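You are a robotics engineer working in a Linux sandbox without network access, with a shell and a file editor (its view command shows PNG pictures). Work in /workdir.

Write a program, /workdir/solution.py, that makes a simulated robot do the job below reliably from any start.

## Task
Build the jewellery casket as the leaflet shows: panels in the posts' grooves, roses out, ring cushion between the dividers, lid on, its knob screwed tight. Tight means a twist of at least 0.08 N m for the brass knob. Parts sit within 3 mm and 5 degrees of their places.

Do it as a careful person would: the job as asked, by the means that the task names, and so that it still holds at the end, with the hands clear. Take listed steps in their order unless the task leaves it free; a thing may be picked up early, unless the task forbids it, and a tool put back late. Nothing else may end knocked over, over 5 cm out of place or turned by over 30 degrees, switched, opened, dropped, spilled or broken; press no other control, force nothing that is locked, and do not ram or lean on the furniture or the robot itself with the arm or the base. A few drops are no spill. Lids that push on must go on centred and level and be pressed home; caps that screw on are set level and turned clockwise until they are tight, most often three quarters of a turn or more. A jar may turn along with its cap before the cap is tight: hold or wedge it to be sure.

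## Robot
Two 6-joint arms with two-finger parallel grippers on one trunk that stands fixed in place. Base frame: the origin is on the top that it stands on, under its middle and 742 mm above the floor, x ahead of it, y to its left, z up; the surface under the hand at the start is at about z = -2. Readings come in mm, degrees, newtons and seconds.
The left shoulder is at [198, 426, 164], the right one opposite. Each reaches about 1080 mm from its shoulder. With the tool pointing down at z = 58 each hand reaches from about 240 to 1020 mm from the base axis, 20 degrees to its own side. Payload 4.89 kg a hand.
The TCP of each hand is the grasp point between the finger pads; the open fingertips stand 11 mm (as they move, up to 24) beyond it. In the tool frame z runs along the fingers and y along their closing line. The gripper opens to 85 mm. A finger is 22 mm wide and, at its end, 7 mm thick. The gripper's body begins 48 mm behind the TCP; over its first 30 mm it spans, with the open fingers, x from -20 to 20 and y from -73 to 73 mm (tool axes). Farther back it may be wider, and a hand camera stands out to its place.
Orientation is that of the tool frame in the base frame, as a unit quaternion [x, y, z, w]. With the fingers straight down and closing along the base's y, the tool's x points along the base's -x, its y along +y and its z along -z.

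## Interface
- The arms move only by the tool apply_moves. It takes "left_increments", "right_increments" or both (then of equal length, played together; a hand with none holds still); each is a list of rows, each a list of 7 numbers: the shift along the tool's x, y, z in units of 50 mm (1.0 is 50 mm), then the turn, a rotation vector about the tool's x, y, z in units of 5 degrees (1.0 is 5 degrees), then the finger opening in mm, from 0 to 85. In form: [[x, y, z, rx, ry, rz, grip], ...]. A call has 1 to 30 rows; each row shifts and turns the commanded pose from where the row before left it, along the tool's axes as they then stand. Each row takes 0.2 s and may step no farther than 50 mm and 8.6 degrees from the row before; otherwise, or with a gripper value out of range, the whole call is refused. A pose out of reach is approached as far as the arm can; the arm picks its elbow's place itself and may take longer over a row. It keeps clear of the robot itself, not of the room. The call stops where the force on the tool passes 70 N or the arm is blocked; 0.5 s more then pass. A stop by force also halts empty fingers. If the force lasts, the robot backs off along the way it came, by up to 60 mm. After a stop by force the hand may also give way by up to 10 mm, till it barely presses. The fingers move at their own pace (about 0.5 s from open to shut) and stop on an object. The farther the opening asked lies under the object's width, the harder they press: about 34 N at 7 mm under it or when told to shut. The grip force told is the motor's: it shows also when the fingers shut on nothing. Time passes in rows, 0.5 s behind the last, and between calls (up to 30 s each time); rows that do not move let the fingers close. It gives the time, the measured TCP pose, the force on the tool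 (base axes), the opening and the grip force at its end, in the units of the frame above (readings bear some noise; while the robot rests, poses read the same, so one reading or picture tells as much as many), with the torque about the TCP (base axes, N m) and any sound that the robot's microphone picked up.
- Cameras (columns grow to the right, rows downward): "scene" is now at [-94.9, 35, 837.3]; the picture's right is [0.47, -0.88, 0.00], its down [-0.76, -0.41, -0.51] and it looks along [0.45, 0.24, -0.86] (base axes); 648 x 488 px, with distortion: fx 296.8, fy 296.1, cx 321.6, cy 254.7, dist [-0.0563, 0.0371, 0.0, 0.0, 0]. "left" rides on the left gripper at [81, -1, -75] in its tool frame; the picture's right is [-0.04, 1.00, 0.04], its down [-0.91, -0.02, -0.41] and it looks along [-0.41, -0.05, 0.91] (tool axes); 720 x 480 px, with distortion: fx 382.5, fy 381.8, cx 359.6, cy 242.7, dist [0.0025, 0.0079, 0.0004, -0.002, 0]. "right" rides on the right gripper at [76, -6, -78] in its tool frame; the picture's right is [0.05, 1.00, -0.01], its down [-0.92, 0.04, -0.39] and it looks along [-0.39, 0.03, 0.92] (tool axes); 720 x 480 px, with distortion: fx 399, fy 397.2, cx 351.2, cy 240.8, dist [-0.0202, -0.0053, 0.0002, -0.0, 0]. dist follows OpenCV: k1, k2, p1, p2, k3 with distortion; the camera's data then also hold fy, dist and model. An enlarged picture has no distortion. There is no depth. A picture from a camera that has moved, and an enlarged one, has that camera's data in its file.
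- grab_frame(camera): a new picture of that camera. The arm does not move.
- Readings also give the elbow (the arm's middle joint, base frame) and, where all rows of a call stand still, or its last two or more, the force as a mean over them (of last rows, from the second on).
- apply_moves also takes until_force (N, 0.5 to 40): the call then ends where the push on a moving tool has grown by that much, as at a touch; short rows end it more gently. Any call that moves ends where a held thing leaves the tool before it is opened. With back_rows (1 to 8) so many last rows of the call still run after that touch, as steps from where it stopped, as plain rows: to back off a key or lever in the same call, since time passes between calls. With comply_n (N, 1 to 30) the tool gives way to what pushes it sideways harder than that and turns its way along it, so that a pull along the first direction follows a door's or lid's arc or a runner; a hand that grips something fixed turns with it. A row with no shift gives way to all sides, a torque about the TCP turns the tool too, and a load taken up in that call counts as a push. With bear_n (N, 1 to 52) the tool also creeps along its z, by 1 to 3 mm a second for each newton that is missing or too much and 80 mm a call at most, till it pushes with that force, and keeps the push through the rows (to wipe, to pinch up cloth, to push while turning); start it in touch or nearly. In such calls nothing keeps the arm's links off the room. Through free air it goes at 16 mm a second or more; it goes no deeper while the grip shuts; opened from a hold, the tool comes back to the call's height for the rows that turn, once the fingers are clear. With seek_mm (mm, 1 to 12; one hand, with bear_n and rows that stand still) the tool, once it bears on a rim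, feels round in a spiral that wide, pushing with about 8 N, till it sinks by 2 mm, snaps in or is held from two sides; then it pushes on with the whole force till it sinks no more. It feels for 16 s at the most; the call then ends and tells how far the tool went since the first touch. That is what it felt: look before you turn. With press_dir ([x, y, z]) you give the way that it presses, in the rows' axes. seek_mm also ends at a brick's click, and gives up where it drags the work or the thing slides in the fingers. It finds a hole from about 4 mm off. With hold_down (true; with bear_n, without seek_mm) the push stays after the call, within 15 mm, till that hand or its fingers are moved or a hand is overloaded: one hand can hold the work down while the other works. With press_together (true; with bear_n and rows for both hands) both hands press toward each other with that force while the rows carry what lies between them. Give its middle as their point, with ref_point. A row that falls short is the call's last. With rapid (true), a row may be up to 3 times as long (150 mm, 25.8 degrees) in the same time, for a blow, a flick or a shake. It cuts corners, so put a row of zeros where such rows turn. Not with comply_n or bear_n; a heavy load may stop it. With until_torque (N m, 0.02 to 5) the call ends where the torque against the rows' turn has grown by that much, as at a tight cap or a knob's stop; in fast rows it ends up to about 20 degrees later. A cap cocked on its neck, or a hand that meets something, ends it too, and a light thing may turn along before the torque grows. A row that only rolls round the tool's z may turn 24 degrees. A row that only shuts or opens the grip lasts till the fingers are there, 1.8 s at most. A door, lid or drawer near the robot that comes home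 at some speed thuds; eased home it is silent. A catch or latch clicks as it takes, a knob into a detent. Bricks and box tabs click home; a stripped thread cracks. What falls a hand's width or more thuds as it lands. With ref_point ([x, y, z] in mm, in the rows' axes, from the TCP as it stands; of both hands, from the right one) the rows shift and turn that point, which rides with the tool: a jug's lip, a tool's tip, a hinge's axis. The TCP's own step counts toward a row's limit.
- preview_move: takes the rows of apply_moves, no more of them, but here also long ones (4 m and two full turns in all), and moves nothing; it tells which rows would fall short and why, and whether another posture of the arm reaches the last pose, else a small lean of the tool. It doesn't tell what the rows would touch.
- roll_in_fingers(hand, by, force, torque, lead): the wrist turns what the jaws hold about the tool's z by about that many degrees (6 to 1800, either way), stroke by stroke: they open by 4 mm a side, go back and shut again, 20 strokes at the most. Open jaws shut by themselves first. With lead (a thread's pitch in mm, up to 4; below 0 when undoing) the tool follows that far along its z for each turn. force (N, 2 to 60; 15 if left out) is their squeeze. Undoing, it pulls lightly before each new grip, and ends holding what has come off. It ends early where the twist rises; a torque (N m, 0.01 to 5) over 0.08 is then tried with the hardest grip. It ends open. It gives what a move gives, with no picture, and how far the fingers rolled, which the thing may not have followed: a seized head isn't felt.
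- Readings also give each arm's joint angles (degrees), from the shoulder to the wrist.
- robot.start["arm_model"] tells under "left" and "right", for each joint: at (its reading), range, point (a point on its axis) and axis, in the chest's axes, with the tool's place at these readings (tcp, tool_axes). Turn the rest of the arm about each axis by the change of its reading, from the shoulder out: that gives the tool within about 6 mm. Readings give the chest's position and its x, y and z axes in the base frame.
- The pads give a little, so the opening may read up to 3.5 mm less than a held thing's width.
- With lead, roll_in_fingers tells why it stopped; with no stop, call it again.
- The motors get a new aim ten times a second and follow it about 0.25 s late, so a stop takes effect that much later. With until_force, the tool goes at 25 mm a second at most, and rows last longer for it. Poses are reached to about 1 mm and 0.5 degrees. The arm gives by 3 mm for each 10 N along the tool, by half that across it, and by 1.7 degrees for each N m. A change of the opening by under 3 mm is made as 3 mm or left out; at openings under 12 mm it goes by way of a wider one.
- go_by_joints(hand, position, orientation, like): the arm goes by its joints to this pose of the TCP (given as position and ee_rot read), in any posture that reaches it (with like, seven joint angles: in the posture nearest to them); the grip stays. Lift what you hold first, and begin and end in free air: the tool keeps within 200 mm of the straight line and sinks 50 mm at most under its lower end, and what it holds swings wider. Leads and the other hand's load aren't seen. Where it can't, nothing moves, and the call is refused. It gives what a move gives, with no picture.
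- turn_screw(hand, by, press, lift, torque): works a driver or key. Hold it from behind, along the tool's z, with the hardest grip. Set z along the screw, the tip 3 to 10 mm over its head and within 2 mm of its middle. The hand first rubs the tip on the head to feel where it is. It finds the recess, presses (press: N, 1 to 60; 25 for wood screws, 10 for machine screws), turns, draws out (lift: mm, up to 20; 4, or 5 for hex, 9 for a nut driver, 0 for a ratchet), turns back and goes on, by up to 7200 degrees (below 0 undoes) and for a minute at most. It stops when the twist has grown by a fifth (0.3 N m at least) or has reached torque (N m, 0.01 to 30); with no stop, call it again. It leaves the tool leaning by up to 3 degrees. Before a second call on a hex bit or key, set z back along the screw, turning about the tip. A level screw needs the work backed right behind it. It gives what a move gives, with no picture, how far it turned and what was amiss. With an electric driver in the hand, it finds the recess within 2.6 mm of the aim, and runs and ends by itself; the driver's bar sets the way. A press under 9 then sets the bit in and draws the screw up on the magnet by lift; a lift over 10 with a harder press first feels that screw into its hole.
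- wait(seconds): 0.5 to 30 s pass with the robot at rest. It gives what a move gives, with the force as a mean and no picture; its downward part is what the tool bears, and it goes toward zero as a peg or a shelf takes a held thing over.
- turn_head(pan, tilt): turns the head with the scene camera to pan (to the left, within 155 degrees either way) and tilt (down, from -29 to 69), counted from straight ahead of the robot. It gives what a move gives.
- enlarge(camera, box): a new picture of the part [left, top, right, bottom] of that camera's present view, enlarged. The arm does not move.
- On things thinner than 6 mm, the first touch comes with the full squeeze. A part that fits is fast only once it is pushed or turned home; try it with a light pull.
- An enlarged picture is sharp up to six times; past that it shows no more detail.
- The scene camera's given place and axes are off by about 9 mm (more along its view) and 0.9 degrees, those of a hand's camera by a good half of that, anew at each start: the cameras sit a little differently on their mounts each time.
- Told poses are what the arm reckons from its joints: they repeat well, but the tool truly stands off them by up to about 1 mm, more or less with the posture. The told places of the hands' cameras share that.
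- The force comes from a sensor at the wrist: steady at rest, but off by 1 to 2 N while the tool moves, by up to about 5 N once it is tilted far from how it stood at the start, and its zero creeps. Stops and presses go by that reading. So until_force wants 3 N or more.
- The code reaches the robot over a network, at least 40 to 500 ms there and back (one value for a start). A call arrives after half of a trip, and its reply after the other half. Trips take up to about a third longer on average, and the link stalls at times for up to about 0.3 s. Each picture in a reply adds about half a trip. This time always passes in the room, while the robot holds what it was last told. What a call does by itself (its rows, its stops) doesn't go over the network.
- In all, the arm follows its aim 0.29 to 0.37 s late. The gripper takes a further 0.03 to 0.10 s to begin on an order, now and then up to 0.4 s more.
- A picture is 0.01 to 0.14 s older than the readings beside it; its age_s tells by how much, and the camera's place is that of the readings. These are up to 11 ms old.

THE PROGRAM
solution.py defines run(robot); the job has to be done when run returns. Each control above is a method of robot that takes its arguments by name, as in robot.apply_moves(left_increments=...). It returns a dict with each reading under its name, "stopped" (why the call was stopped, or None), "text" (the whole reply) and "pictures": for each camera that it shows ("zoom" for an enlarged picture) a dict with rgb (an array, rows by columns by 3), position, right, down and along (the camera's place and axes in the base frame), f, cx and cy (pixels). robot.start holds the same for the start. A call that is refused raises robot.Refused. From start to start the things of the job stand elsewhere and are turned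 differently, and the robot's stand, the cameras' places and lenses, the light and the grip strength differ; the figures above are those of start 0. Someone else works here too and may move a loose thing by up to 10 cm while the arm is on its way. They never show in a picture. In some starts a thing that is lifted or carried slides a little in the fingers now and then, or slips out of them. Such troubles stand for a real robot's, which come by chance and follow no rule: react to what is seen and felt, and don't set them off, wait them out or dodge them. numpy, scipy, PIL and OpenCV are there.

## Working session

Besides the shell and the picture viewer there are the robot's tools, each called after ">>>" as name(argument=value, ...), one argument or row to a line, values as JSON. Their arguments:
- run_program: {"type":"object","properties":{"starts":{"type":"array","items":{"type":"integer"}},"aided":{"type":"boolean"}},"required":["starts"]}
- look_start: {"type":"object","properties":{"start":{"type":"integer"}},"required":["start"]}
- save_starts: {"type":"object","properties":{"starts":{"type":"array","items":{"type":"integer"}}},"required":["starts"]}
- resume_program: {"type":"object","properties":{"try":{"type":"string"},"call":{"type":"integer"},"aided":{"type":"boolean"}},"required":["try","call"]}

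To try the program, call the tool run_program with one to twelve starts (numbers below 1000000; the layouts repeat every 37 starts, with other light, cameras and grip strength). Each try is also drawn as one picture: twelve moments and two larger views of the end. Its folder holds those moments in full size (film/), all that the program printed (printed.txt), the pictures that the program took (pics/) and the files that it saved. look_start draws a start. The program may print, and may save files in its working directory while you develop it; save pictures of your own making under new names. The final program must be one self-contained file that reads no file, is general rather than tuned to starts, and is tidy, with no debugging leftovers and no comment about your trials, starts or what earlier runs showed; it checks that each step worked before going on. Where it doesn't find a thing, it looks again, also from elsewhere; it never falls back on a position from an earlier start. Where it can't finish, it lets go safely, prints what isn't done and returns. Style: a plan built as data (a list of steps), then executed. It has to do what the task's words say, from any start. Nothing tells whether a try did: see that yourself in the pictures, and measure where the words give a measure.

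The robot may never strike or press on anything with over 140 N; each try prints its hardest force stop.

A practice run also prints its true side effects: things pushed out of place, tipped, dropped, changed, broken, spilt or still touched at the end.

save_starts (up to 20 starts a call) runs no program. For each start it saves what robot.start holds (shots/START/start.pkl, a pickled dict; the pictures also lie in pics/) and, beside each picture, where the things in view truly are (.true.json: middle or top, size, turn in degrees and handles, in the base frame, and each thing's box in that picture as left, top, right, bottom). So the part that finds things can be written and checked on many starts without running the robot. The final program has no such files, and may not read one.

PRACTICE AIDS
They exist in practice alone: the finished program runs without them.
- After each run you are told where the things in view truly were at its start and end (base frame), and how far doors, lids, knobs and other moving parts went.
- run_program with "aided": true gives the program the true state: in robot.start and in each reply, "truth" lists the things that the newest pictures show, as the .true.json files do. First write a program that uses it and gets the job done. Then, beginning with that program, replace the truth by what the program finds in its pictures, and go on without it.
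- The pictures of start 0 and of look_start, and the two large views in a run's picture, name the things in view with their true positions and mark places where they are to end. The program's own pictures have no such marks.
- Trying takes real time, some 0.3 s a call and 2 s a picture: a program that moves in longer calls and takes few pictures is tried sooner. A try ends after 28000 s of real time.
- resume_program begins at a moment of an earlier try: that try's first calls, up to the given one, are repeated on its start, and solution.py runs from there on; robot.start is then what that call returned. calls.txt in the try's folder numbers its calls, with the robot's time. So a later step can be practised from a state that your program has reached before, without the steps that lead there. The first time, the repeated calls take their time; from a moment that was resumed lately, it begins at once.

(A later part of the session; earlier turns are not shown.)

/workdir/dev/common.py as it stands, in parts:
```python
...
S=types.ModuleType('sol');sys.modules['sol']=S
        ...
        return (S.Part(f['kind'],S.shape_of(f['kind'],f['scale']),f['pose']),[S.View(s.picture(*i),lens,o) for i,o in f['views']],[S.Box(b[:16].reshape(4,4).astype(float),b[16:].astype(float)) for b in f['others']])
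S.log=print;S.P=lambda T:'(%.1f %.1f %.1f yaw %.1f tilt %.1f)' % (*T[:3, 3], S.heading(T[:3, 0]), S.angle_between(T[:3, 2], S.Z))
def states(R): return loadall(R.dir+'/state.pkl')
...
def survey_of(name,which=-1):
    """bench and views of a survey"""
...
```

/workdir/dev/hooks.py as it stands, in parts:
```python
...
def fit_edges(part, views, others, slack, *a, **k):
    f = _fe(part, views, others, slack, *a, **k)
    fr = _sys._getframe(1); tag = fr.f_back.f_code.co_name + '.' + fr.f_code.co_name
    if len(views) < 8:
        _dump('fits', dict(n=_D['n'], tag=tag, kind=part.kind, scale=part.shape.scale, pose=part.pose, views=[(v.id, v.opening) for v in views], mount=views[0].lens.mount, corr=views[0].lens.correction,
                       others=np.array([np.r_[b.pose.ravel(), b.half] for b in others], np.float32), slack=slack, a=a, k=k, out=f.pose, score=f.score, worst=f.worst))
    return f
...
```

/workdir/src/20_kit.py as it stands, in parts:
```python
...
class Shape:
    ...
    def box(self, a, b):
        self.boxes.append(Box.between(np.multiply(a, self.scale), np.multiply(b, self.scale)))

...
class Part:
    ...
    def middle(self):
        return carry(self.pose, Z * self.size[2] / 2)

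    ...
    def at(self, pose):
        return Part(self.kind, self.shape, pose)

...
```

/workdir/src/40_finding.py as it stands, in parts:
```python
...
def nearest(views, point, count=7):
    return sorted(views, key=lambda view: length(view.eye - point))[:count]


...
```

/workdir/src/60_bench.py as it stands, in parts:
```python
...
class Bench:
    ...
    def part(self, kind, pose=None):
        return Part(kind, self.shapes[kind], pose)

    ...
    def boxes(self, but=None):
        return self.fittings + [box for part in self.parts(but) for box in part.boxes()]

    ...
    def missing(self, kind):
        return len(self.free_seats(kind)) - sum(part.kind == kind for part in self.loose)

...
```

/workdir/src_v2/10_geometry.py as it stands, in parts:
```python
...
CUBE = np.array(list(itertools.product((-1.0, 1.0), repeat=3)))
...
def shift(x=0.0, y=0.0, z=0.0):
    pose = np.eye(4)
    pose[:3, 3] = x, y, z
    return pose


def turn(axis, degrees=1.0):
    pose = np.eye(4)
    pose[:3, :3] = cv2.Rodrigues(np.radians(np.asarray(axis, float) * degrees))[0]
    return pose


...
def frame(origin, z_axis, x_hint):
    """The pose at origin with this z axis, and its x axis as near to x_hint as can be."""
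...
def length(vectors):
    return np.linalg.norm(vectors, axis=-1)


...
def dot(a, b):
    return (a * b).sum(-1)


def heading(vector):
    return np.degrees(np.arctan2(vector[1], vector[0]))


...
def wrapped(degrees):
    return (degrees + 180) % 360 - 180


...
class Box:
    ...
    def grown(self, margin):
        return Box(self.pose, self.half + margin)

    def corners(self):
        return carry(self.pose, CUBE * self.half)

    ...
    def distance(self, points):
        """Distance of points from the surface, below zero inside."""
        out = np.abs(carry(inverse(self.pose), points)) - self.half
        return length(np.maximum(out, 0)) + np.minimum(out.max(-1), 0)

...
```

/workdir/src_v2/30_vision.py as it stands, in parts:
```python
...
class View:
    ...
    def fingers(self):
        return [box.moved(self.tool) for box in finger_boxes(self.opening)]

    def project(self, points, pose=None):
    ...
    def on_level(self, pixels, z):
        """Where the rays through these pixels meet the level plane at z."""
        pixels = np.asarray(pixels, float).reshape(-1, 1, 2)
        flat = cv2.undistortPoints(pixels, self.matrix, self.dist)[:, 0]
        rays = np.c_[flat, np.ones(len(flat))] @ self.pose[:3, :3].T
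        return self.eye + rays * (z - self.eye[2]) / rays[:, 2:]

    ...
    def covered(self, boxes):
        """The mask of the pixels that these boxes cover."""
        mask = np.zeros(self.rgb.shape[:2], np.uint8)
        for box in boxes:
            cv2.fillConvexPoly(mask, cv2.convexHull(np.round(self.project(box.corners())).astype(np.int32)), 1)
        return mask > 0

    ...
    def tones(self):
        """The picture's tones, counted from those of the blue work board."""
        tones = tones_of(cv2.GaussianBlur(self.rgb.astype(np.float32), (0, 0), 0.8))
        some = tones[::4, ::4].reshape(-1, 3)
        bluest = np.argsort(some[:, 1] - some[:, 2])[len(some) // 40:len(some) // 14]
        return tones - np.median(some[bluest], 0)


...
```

View /workdir/view/a.png

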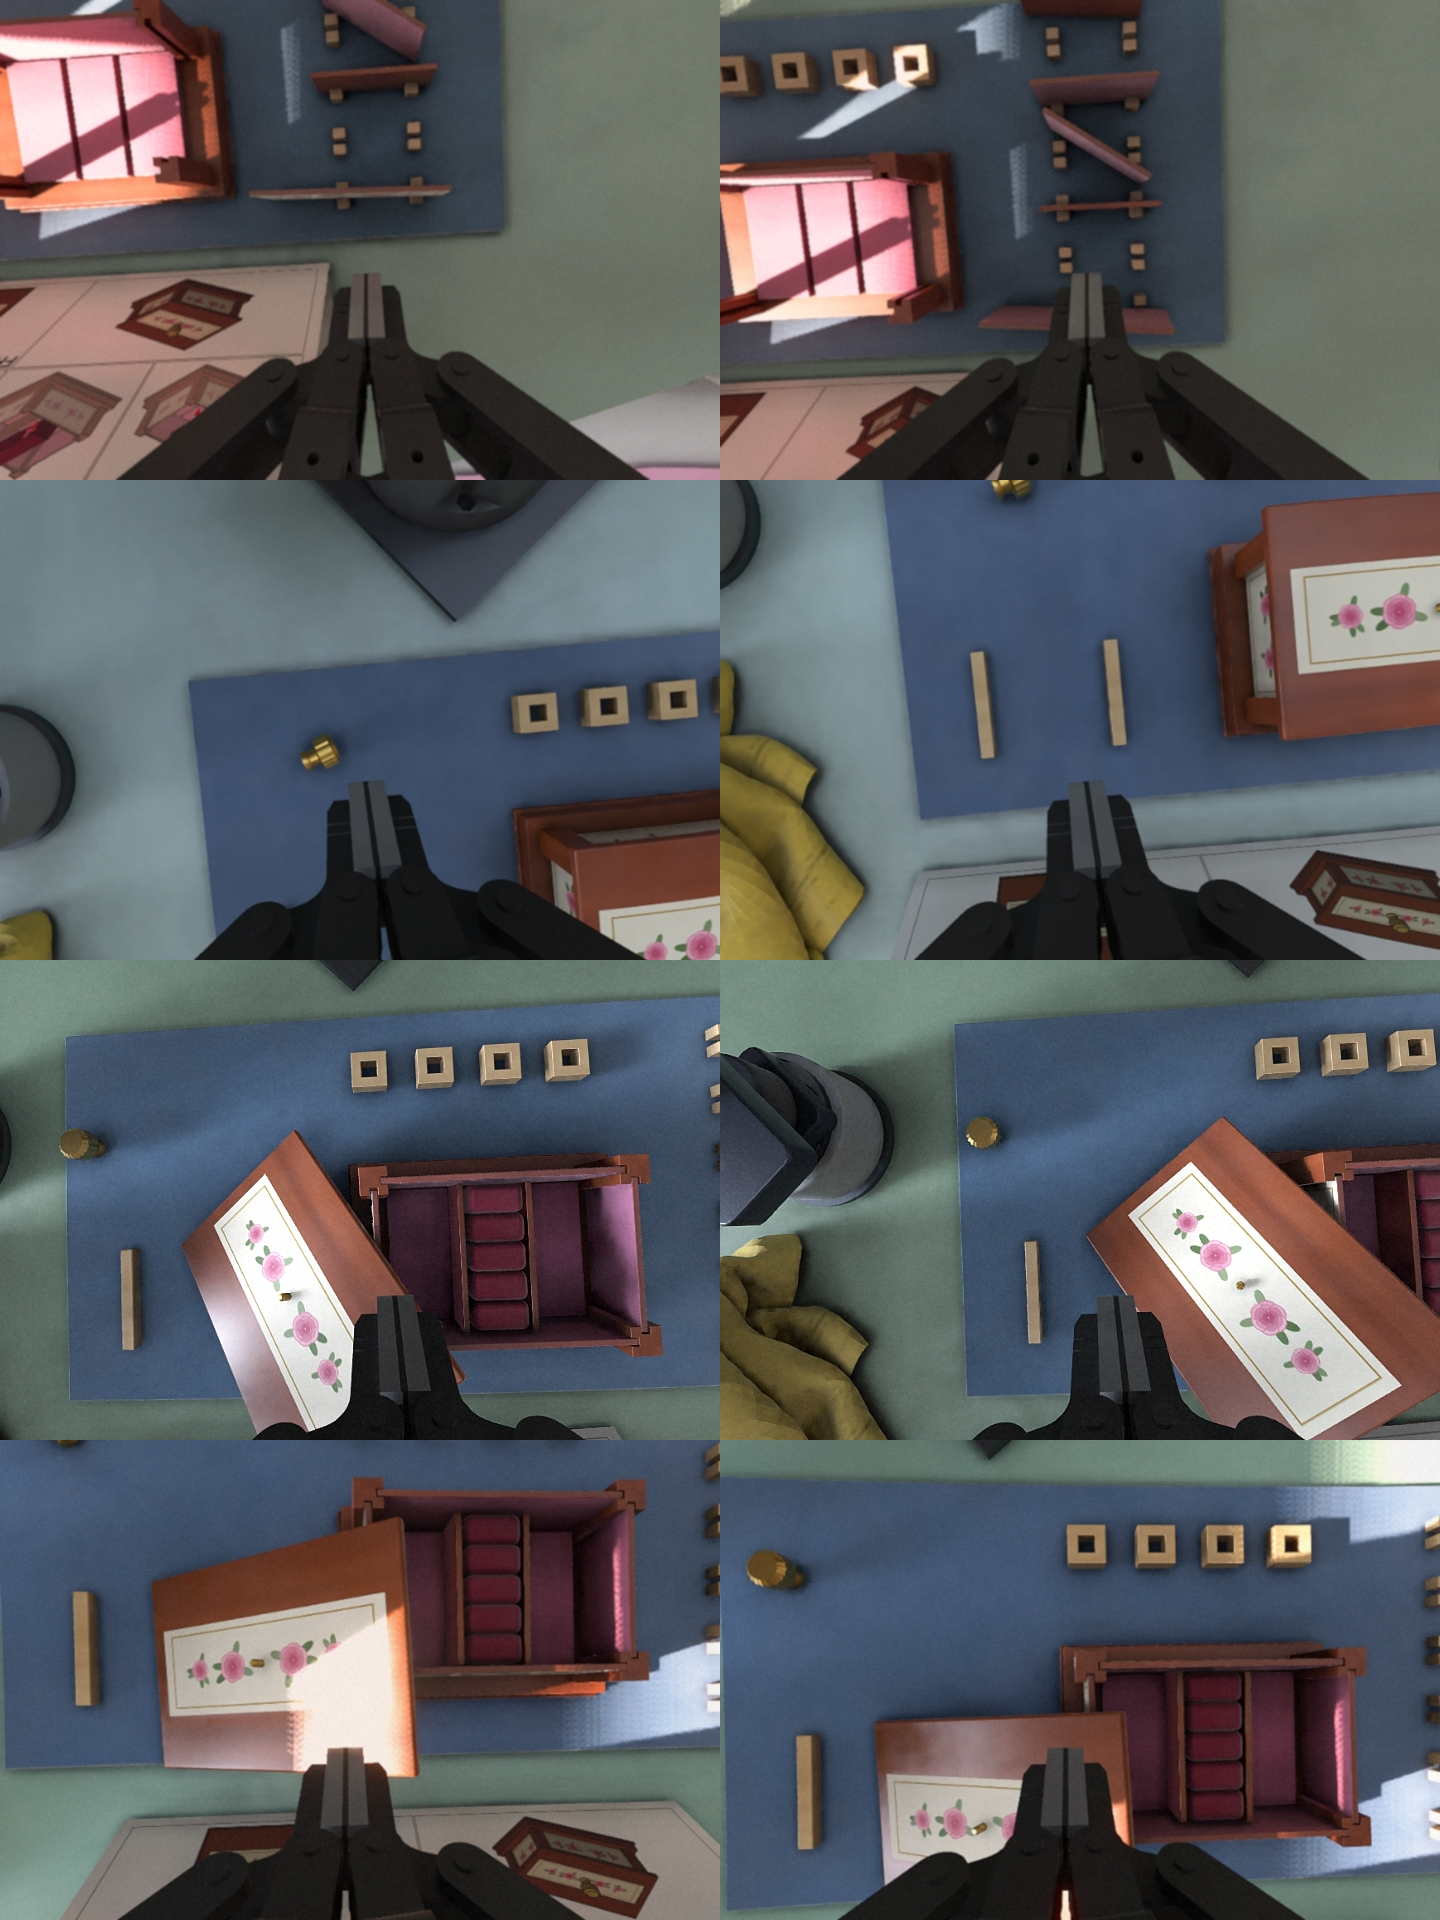

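```bash
cd /workdir; cp -r src src_v3; cat > src/45_fallen.py <<'E'
# ---------------------------------------------------------------------------- fallen things

SLANTS = 12    # directions into which a picture's straight edges are sorted
FLIPS = [np.eye(4), turn(X, 180), turn(Y, 180), turn(Z, 180)]


class Sketch:
    """The straight edges in a view, and for each slant how far every pixel is from such an edge."""

    def __init__(self, view):
        self.view = view
        images = [np.clip(110 + gain * view.tones[..., tone], 0, 255) for tone, gain in ((0, 70), (1, 150))]
        found = [cv2.createLineSegmentDetector().detect(image.astype(np.uint8))[0] for image in images]
        self.strokes = np.vstack([np.zeros((0, 1, 4))] + [each for each in found if each is not None]).reshape(-1, 2, 2)
        self.free = ~view.covered([box.grown(2.0) for box in view.fingers()])
        self.free[[0, -1]] = self.free[:, [0, -1]] = False
        slants = heading(np.diff(self.strokes, axis=1)[:, 0].T)
        self.gaps = np.ones((SLANTS, *self.free.shape), np.uint8)
        for n, layer in enumerate(self.gaps):
            alike = np.abs(wrapped(2 * slants - 360 * n / SLANTS)) < 320 / SLANTS
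            cv2.polylines(layer, list(np.round(self.strokes[alike]).astype(np.int32)), False, 0)
            layer[:] = np.minimum(4 * cv2.distanceTransform(layer, cv2.DIST_L2, 3), 255)

    def bears_out(self, edges, tolerance):
        """For edges in space, as pairs of ends: the share that lies on a stroke, and the share in view."""
        first, last = np.moveaxis(self.view.project(edges).astype(np.float32), -2, 0)
        slant = np.round(heading(np.moveaxis(last - first, -1, 0)) * SLANTS / 180).astype(int) % SLANTS
        nearness = np.exp(-0.5 * (np.arange(256) / (4 * tolerance)) ** 2)
        met = seen = 0
        for share in np.linspace(0.05, 0.95, 6):
            pixels = np.clip(first + share * (last - first) + 0.5, 0, self.view.size - 1).astype(int)
            free = self.free[pixels[..., 1], pixels[..., 0]] / 6
            met, seen = met + free * nearness[self.gaps[slant, pixels[..., 1], pixels[..., 0]]], seen + free
        return met, seen


def sketches_near(sketches, point):
    return sorted(sketches, key=lambda sketch: length(sketch.view.eye - point))[:8]


def edges_in_space(sketches, region, known):
    """The straight edges in the region that several views agree on and that no known box explains."""
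    heights = np.arange(region.corners()[:, 2].min(), region.corners()[:, 2].max(), 2.0)
    pairs = np.array(list(itertools.product(range(len(heights)), repeat=2)))
    found = []
    for sketch in sketches:
        strokes = sketch.strokes[length(np.diff(sketch.strokes, axis=1)[:, 0]) > 28]
        for ends in np.stack([sketch.view.on_level(strokes, z).reshape(-1, 2, 3) for z in heights], 1):
            if region.distance(ends[5]).max() > 0 or not sketch.bears_out(ends[5], 1)[1] > 0.8:
                continue
            edges = ends[pairs, (0, 1)]
            met, seen = np.sum([other.bears_out(edges, 1.3) for other in sketches_near(sketches, ends[5, 0])
                                if other is not sketch], 0)
            support = met / (seen + 1)
            edge = edges[support.argmax()]
            points = np.linspace(*edge, 9)
            if support.max() > 0.35 and np.median(np.min([box.distance(points) for box in known], 0)) > 2:
                found.append((support.max() * np.sqrt(length(edge[1] - edge[0])), edge))
    edges = []
    for _, edge in sorted(found, key=lambda each: -each[0]):
        if all(length(edge.mean(0) - other.mean(0)) > 3 for other in edges):
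            edges.append(edge)
    return edges


def boxes_along(edge, half):
    """The poses of a box of this half size that has the edge on one of its own, flush with an end."""
    span, poses = length(edge[1] - edge[0]), []
    for order in itertools.permutations(range(3)):
        sides = half[list(order)]
        if span - 6 < 2 * sides[2] < 4 * span:
            axes = np.eye(4)[[*order, 3]]
            axes[0] *= np.linalg.det(axes)
            poses += [frame(a, b - a, (0.6, 0.3, 0.74)) @ ROLLS @ shift(*sides) @ axes for a, b in (edge, edge[::-1])]
    return np.reshape(poses, (-1, 4, 4))


ROLLS = np.array([turn(Z, roll) for roll in range(0, 360, 3)])
BOX_EDGES = np.array([pair for pair in itertools.combinations(CUBE, 2) if np.dot(*pair) == 1])


def box_guesses(sketches, edges, half):
    """For each edge, the pose of a box of this half size that suits the views best; the best first."""
    guesses = []
    for edge in edges:
        if not len(poses := boxes_along(edge, half)):
            continue
        ribs = np.einsum("nij,ekj->neki", poses[:, :3, :3], BOX_EDGES * half) + poses[:, None, None, :3, 3]
        totals = 0
        for sketch in sketches_near(sketches, edge[0]):
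            eye = np.einsum("nij,ni->nj", poses[:, :3, :3], sketch.view.eye - poses[:, :3, 3])
            facing = (eye[:, None] * BOX_EDGES.mean(1) > half).any(-1)
            totals = totals + (np.array(sketch.bears_out(ribs, 2.5)) * facing) @ length(np.diff(BOX_EDGES, axis=1)[:, 0] * half)
        support = totals[0] / (totals[1] + 4 * half.sum())
        guesses.append((support.max(), poses[support.argmax()]))
    return sorted(guesses, key=lambda guess: -guess[0])
E
cd dev; cat > fall.py <<'E'
from common import *
CASES=[('015_start17',-1),('015_start23',-1),('015_start24',-1),('015_start25',-1),('015_start27',-1),('015_start7',-1),('013_start11',-1),('013_start20',-1),('013_start28',-1),('017_start17',1),('017_start21',2),('017_start29',-1),('017_start31',4)]
def load(i):
    R,B,views=survey_of(*CASES[i]);L=S.log;S.log=lambda *a:None
    for p in list(B.loose):
        f=S.fit_edges(p,S.nearest(views,p.middle),B.boxes(p),S.ANY_WAY,(2.5,1.2,.6))
        if f.score<.55: B.loose.remove(p)
    S.log=L;return B,views
E
cat > t1.py <<'E'
from fall import *
print(cv2.__version__)
for i in map(int,sys.argv[1:]):
    B,views=load(i);miss={k:B.missing(k) for k in S.HANDLING if B.missing(k)};print(CASES[i],miss)
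    t=time.time();sk=[S.Sketch(v) for v in views];t1=time.time()
    region=S.Box(B.middle@S.shift(0,-25,45),np.r_[B.half+(60,35),55])
    edges=S.edges_in_space(sk,region,B.boxes()+B.surroundings[1:]);t2=time.time();print(len(edges),'edges %.1f %.1f'%(t1-t,t2-t1))
    for k in miss:
        if k=='knob': continue
        m=B.part(k);low={'post':S.TENON_LENGTH,'lid':S.LID_PLUG}.get(k,0)*B.scale;half=(m.size-(0,0,low))/2
        t=time.time();g=S.box_guesses(sk,edges[:80],half);t1=time.time()
        out=[]
        for s,p in g[:6]:
            fs=[S.fit_edges(m.at(p@f@S.shift(z=-low-half[2])),S.nearest(views,p[:3,3]),B.boxes(),S.ANY_WAY,(3,1.5,.7)) for f in S.FLIPS[:2 if low else 1]]
            f=max(fs,key=lambda f:f.score);out.append('%.2f>%.2f@%s'%(s,f.score,m.at(f.pose).middle.round().astype(int)))
        print('  ',k,'%.1f %.1f'%(t1-t,time.time()-t1),*out)
E
(python t1.py 0 1 2 3 4 5 > /tmp/o1 2>&1 &  python t1.py 6 7 8 9 10 11 12 > /tmp/o2 2>&1; wait); cat /tmp/o1 /tmp/o2
```

```text
4.12.0
('015_start17', -1) {'post': 1, 'short panel': 1, 'divider': 1, 'knob': 1}
246 edges 1.0 12.4
   post 0.2 1.4 0.74>0.59@[300 357   8] 0.68>0.51@[304 369   8] 0.58>0.42@[451 354   7] 0.57>0.60@[437 335   7] 0.57>0.52@[575 586   5] 0.54>0.52@[428 328   6]
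   short panel 1.2 0.6 0.85>0.67@[553 554  12] 0.85>0.67@[553 554  12] 0.85>0.67@[553 554  12] 0.84>0.67@[553 554  12] 0.83>0.67@[553 554  12] 0.83>0.67@[553 554  12]
   divider 1.1 0.5 0.82>0.65@[643 470   9] 0.82>0.65@[643 470   9] 0.67>0.53@[545 367  13] 0.65>0.68@[420 261   9] 0.62>0.44@[448 332   5] 0.62>0.00@[454 337  -2]
('015_start23', -1) {'post': 1, 'long panel': 1, 'short panel': 1, 'knob': 1}
213 edges 0.9 9.3
   post 0.3 1.5 0.72>0.58@[325 335  15] 0.70>0.65@[325 335  15] 0.67>0.49@[326 337  12] 0.60>0.44@[323 336  12] 0.46>0.31@[459 371  32] 0.45>0.32@[492 570  12]
   long panel 1.9 0.6 0.77>0.68@[627 405  11] 0.77>0.68@[627 405  11] 0.77>0.68@[627 405  11] 0.75>0.68@[627 405  11] 0.74>0.68@[627 405  11] 0.71>0.68@[627 405  11]
   short panel 1.4 0.6 0.79>0.68@[486 536  15] 0.79>0.68@[486 536  15] 0.79>0.68@[486 536  15] 0.79>0.68@[486 536  15] 0.79>0.68@[486 536  15] 0.78>0.68@[486 536  15]
('015_start24', -1) {'post': 1, 'long panel': 1, 'divider': 1, 'knob': 1}
258 edges 0.8 11.9
   post 0.4 1.3 0.56>0.50@[314 367  22] 0.54>0.47@[305 376  21] 0.49>0.20@[221  36  14] 0.48>0.34@[571 480   8] 0.48>0.41@[570 479   9] 0.47>0.37@[669 489   9]
   long panel 2.0 0.6 0.74>0.75@[297 113  23] 0.74>0.81@[296 113  23] 0.72>0.80@[296 113  23] 0.69>0.54@[617 446  14] 0.69>0.54@[617 446  14] 0.68>0.54@[617 446  14]
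   divider 1.1 0.5 0.70>0.82@[586 455  14] 0.69>0.82@[586 455  14] 0.67>0.82@[586 455  14] 0.65>0.78@[529 520  18] 0.64>0.65@[426 285  15] 0.62>0.78@[529 520  18]
('015_start25', -1) {'post': 1, 'long panel': 1, 'divider': 2, 'knob': 1}
151 edges 0.8 9.7
   post 0.8 1.5 0.68>0.52@[303 317  20] 0.64>0.58@[303 317  20] 0.62>0.64@[313 325  20] 0.58>0.52@[313 325  20] 0.53>0.39@[302 315  21] 0.50>0.31@[476 203  15]
   long panel 2.2 0.7 0.86>0.79@[627 384  12] 0.85>0.79@[627 384  12] 0.84>0.79@[627 384  12] 0.82>0.79@[627 384  12] 0.81>0.79@[627 384  12] 0.76>0.79@[627 384  12]
   divider 1.9 0.6 0.70>0.57@[597 416  12] 0.68>0.77@[561 460   8] 0.67>0.54@[597 417  11] 0.66>0.77@[561 460   7] 0.65>0.77@[561 460   8] 0.61>0.66@[675 360  31]
('015_start27', -1) {'post': 1, 'long panel': 2, 'short panel': 2}
290 edges 0.8 13.1
   post 0.0 0.2 0.42>0.43@[530 465  -2]
   long panel 1.2 0.8 0.82>0.71@[597 402  17] 0.82>0.71@[597 402  17] 0.79>0.71@[597 402  17] 0.79>0.71@[597 402  17] 0.76>0.71@[597 402  17] 0.68>0.71@[597 402  17]
   short panel 0.8 0.7 0.85>0.78@[456 511  15] 0.84>0.78@[456 511  15] 0.84>0.78@[456 511  15] 0.84>0.78@[456 511  15] 0.83>0.78@[456 511  15] 0.82>0.78@[456 511  15]
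('015_start7', -1) {'post': 3, 'long panel': 1, 'short panel': 2, 'divider': 2}
249 edges 0.8 11.1
   post 0.6 1.5 0.74>0.63@[428 414  27] 0.74>0.62@[428 414  27] 0.72>0.63@[428 414  27] 0.57>0.43@[433 426  25] 0.56>0.41@[699 472  13] 0.54>0.39@[430 413  24]
   long panel 2.1 0.6 0.85>0.80@[656 423  21] 0.85>0.80@[656 423  21] 0.85>0.80@[656 423  21] 0.84>0.80@[656 423  21] 0.84>0.80@[656 423  21] 0.84>0.80@[656 423  21]
   short panel 1.8 0.7 0.77>0.77@[614 489  23] 0.77>0.77@[614 489  23] 0.77>0.77@[614 489  23] 0.77>0.78@[614 489  23] 0.77>0.77@[614 489  23] 0.76>0.77@[614 489  23]
   divider 1.4 0.6 0.84>0.68@[536 546  15] 0.83>0.68@[536 546  15] 0.82>0.68@[536 546  15] 0.75>0.72@[573 507  22] 0.75>0.72@[573 507  22] 0.75>0.72@[573 507  22]
4.12.0
('013_start11', -1) {'post': 1}
191 edges 1.0 13.0
   post 0.5 1.8 0.75>0.57@[374 415  39] 0.74>0.57@[371 407  31] 0.74>0.66@[371 407  31] 0.71>0.66@[371 407  31] 0.69>0.57@[371 407  31] 0.52>0.43@[444 206  13]
('013_start20', -1) {'post': 1}
244 edges 0.9 13.7
   post 0.8 1.3 0.77>0.65@[249 322  42] 0.73>0.62@[244 315  33] 0.73>0.76@[244 315  33] 0.63>0.62@[244 315  33] 0.52>0.50@[199   9  20] 0.50>0.41@[616 425   1]
('013_start28', -1) {'post': 1}
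225 edges 0.8 11.7
   post 0.6 1.6 0.73>0.60@[374 345  10] 0.70>0.72@[362 345   9] 0.69>0.60@[374 345  10] 0.66>0.72@[362 345   9] 0.61>0.45@[374 344   7] 0.61>0.61@[374 345  10]
('017_start17', 1) {'long panel': 1, 'short panel': 1}
286 edges 0.8 14.7
   long panel 2.3 0.6 0.65>0.65@[680 403  31] 0.65>0.65@[680 403  31] 0.63>0.65@[680 403  31] 0.61>0.65@[680 403  31] 0.60>0.58@[682 402  31] 0.58>0.58@[682 402  31]
   short panel 1.8 0.6 0.80>0.70@[599 510  24] 0.79>0.70@[599 510  24] 0.78>0.70@[599 510  24] 0.77>0.70@[599 510  24] 0.68>0.70@[599 510  24] 0.63>0.65@[699 421  34]
('017_start21', 2) {'lid': 1}
210 edges 0.8 10.7
   lid 2.8 1.6 0.71>0.88@[295 135  50] 0.71>0.88@[295 135  50] 0.68>0.88@[295 135  50] 0.67>0.88@[295 135  50] 0.66>0.88@[295 135  50] 0.65>0.88@[295 135  50]
('017_start29', -1) {'knob': 1}
100 edges 0.7 6.7
('017_start31', 4) {'lid': 1}
314 edges 0.8 11.1
   lid 3.1 1.6 0.69>0.81@[356 157  44] 0.65>0.81@[356 157  44] 0.64>0.81@[356 157  44] 0.63>0.81@[356 157  44] 0.62>0.81@[356 157  44] 0.61>0.81@[356 157  44]
```

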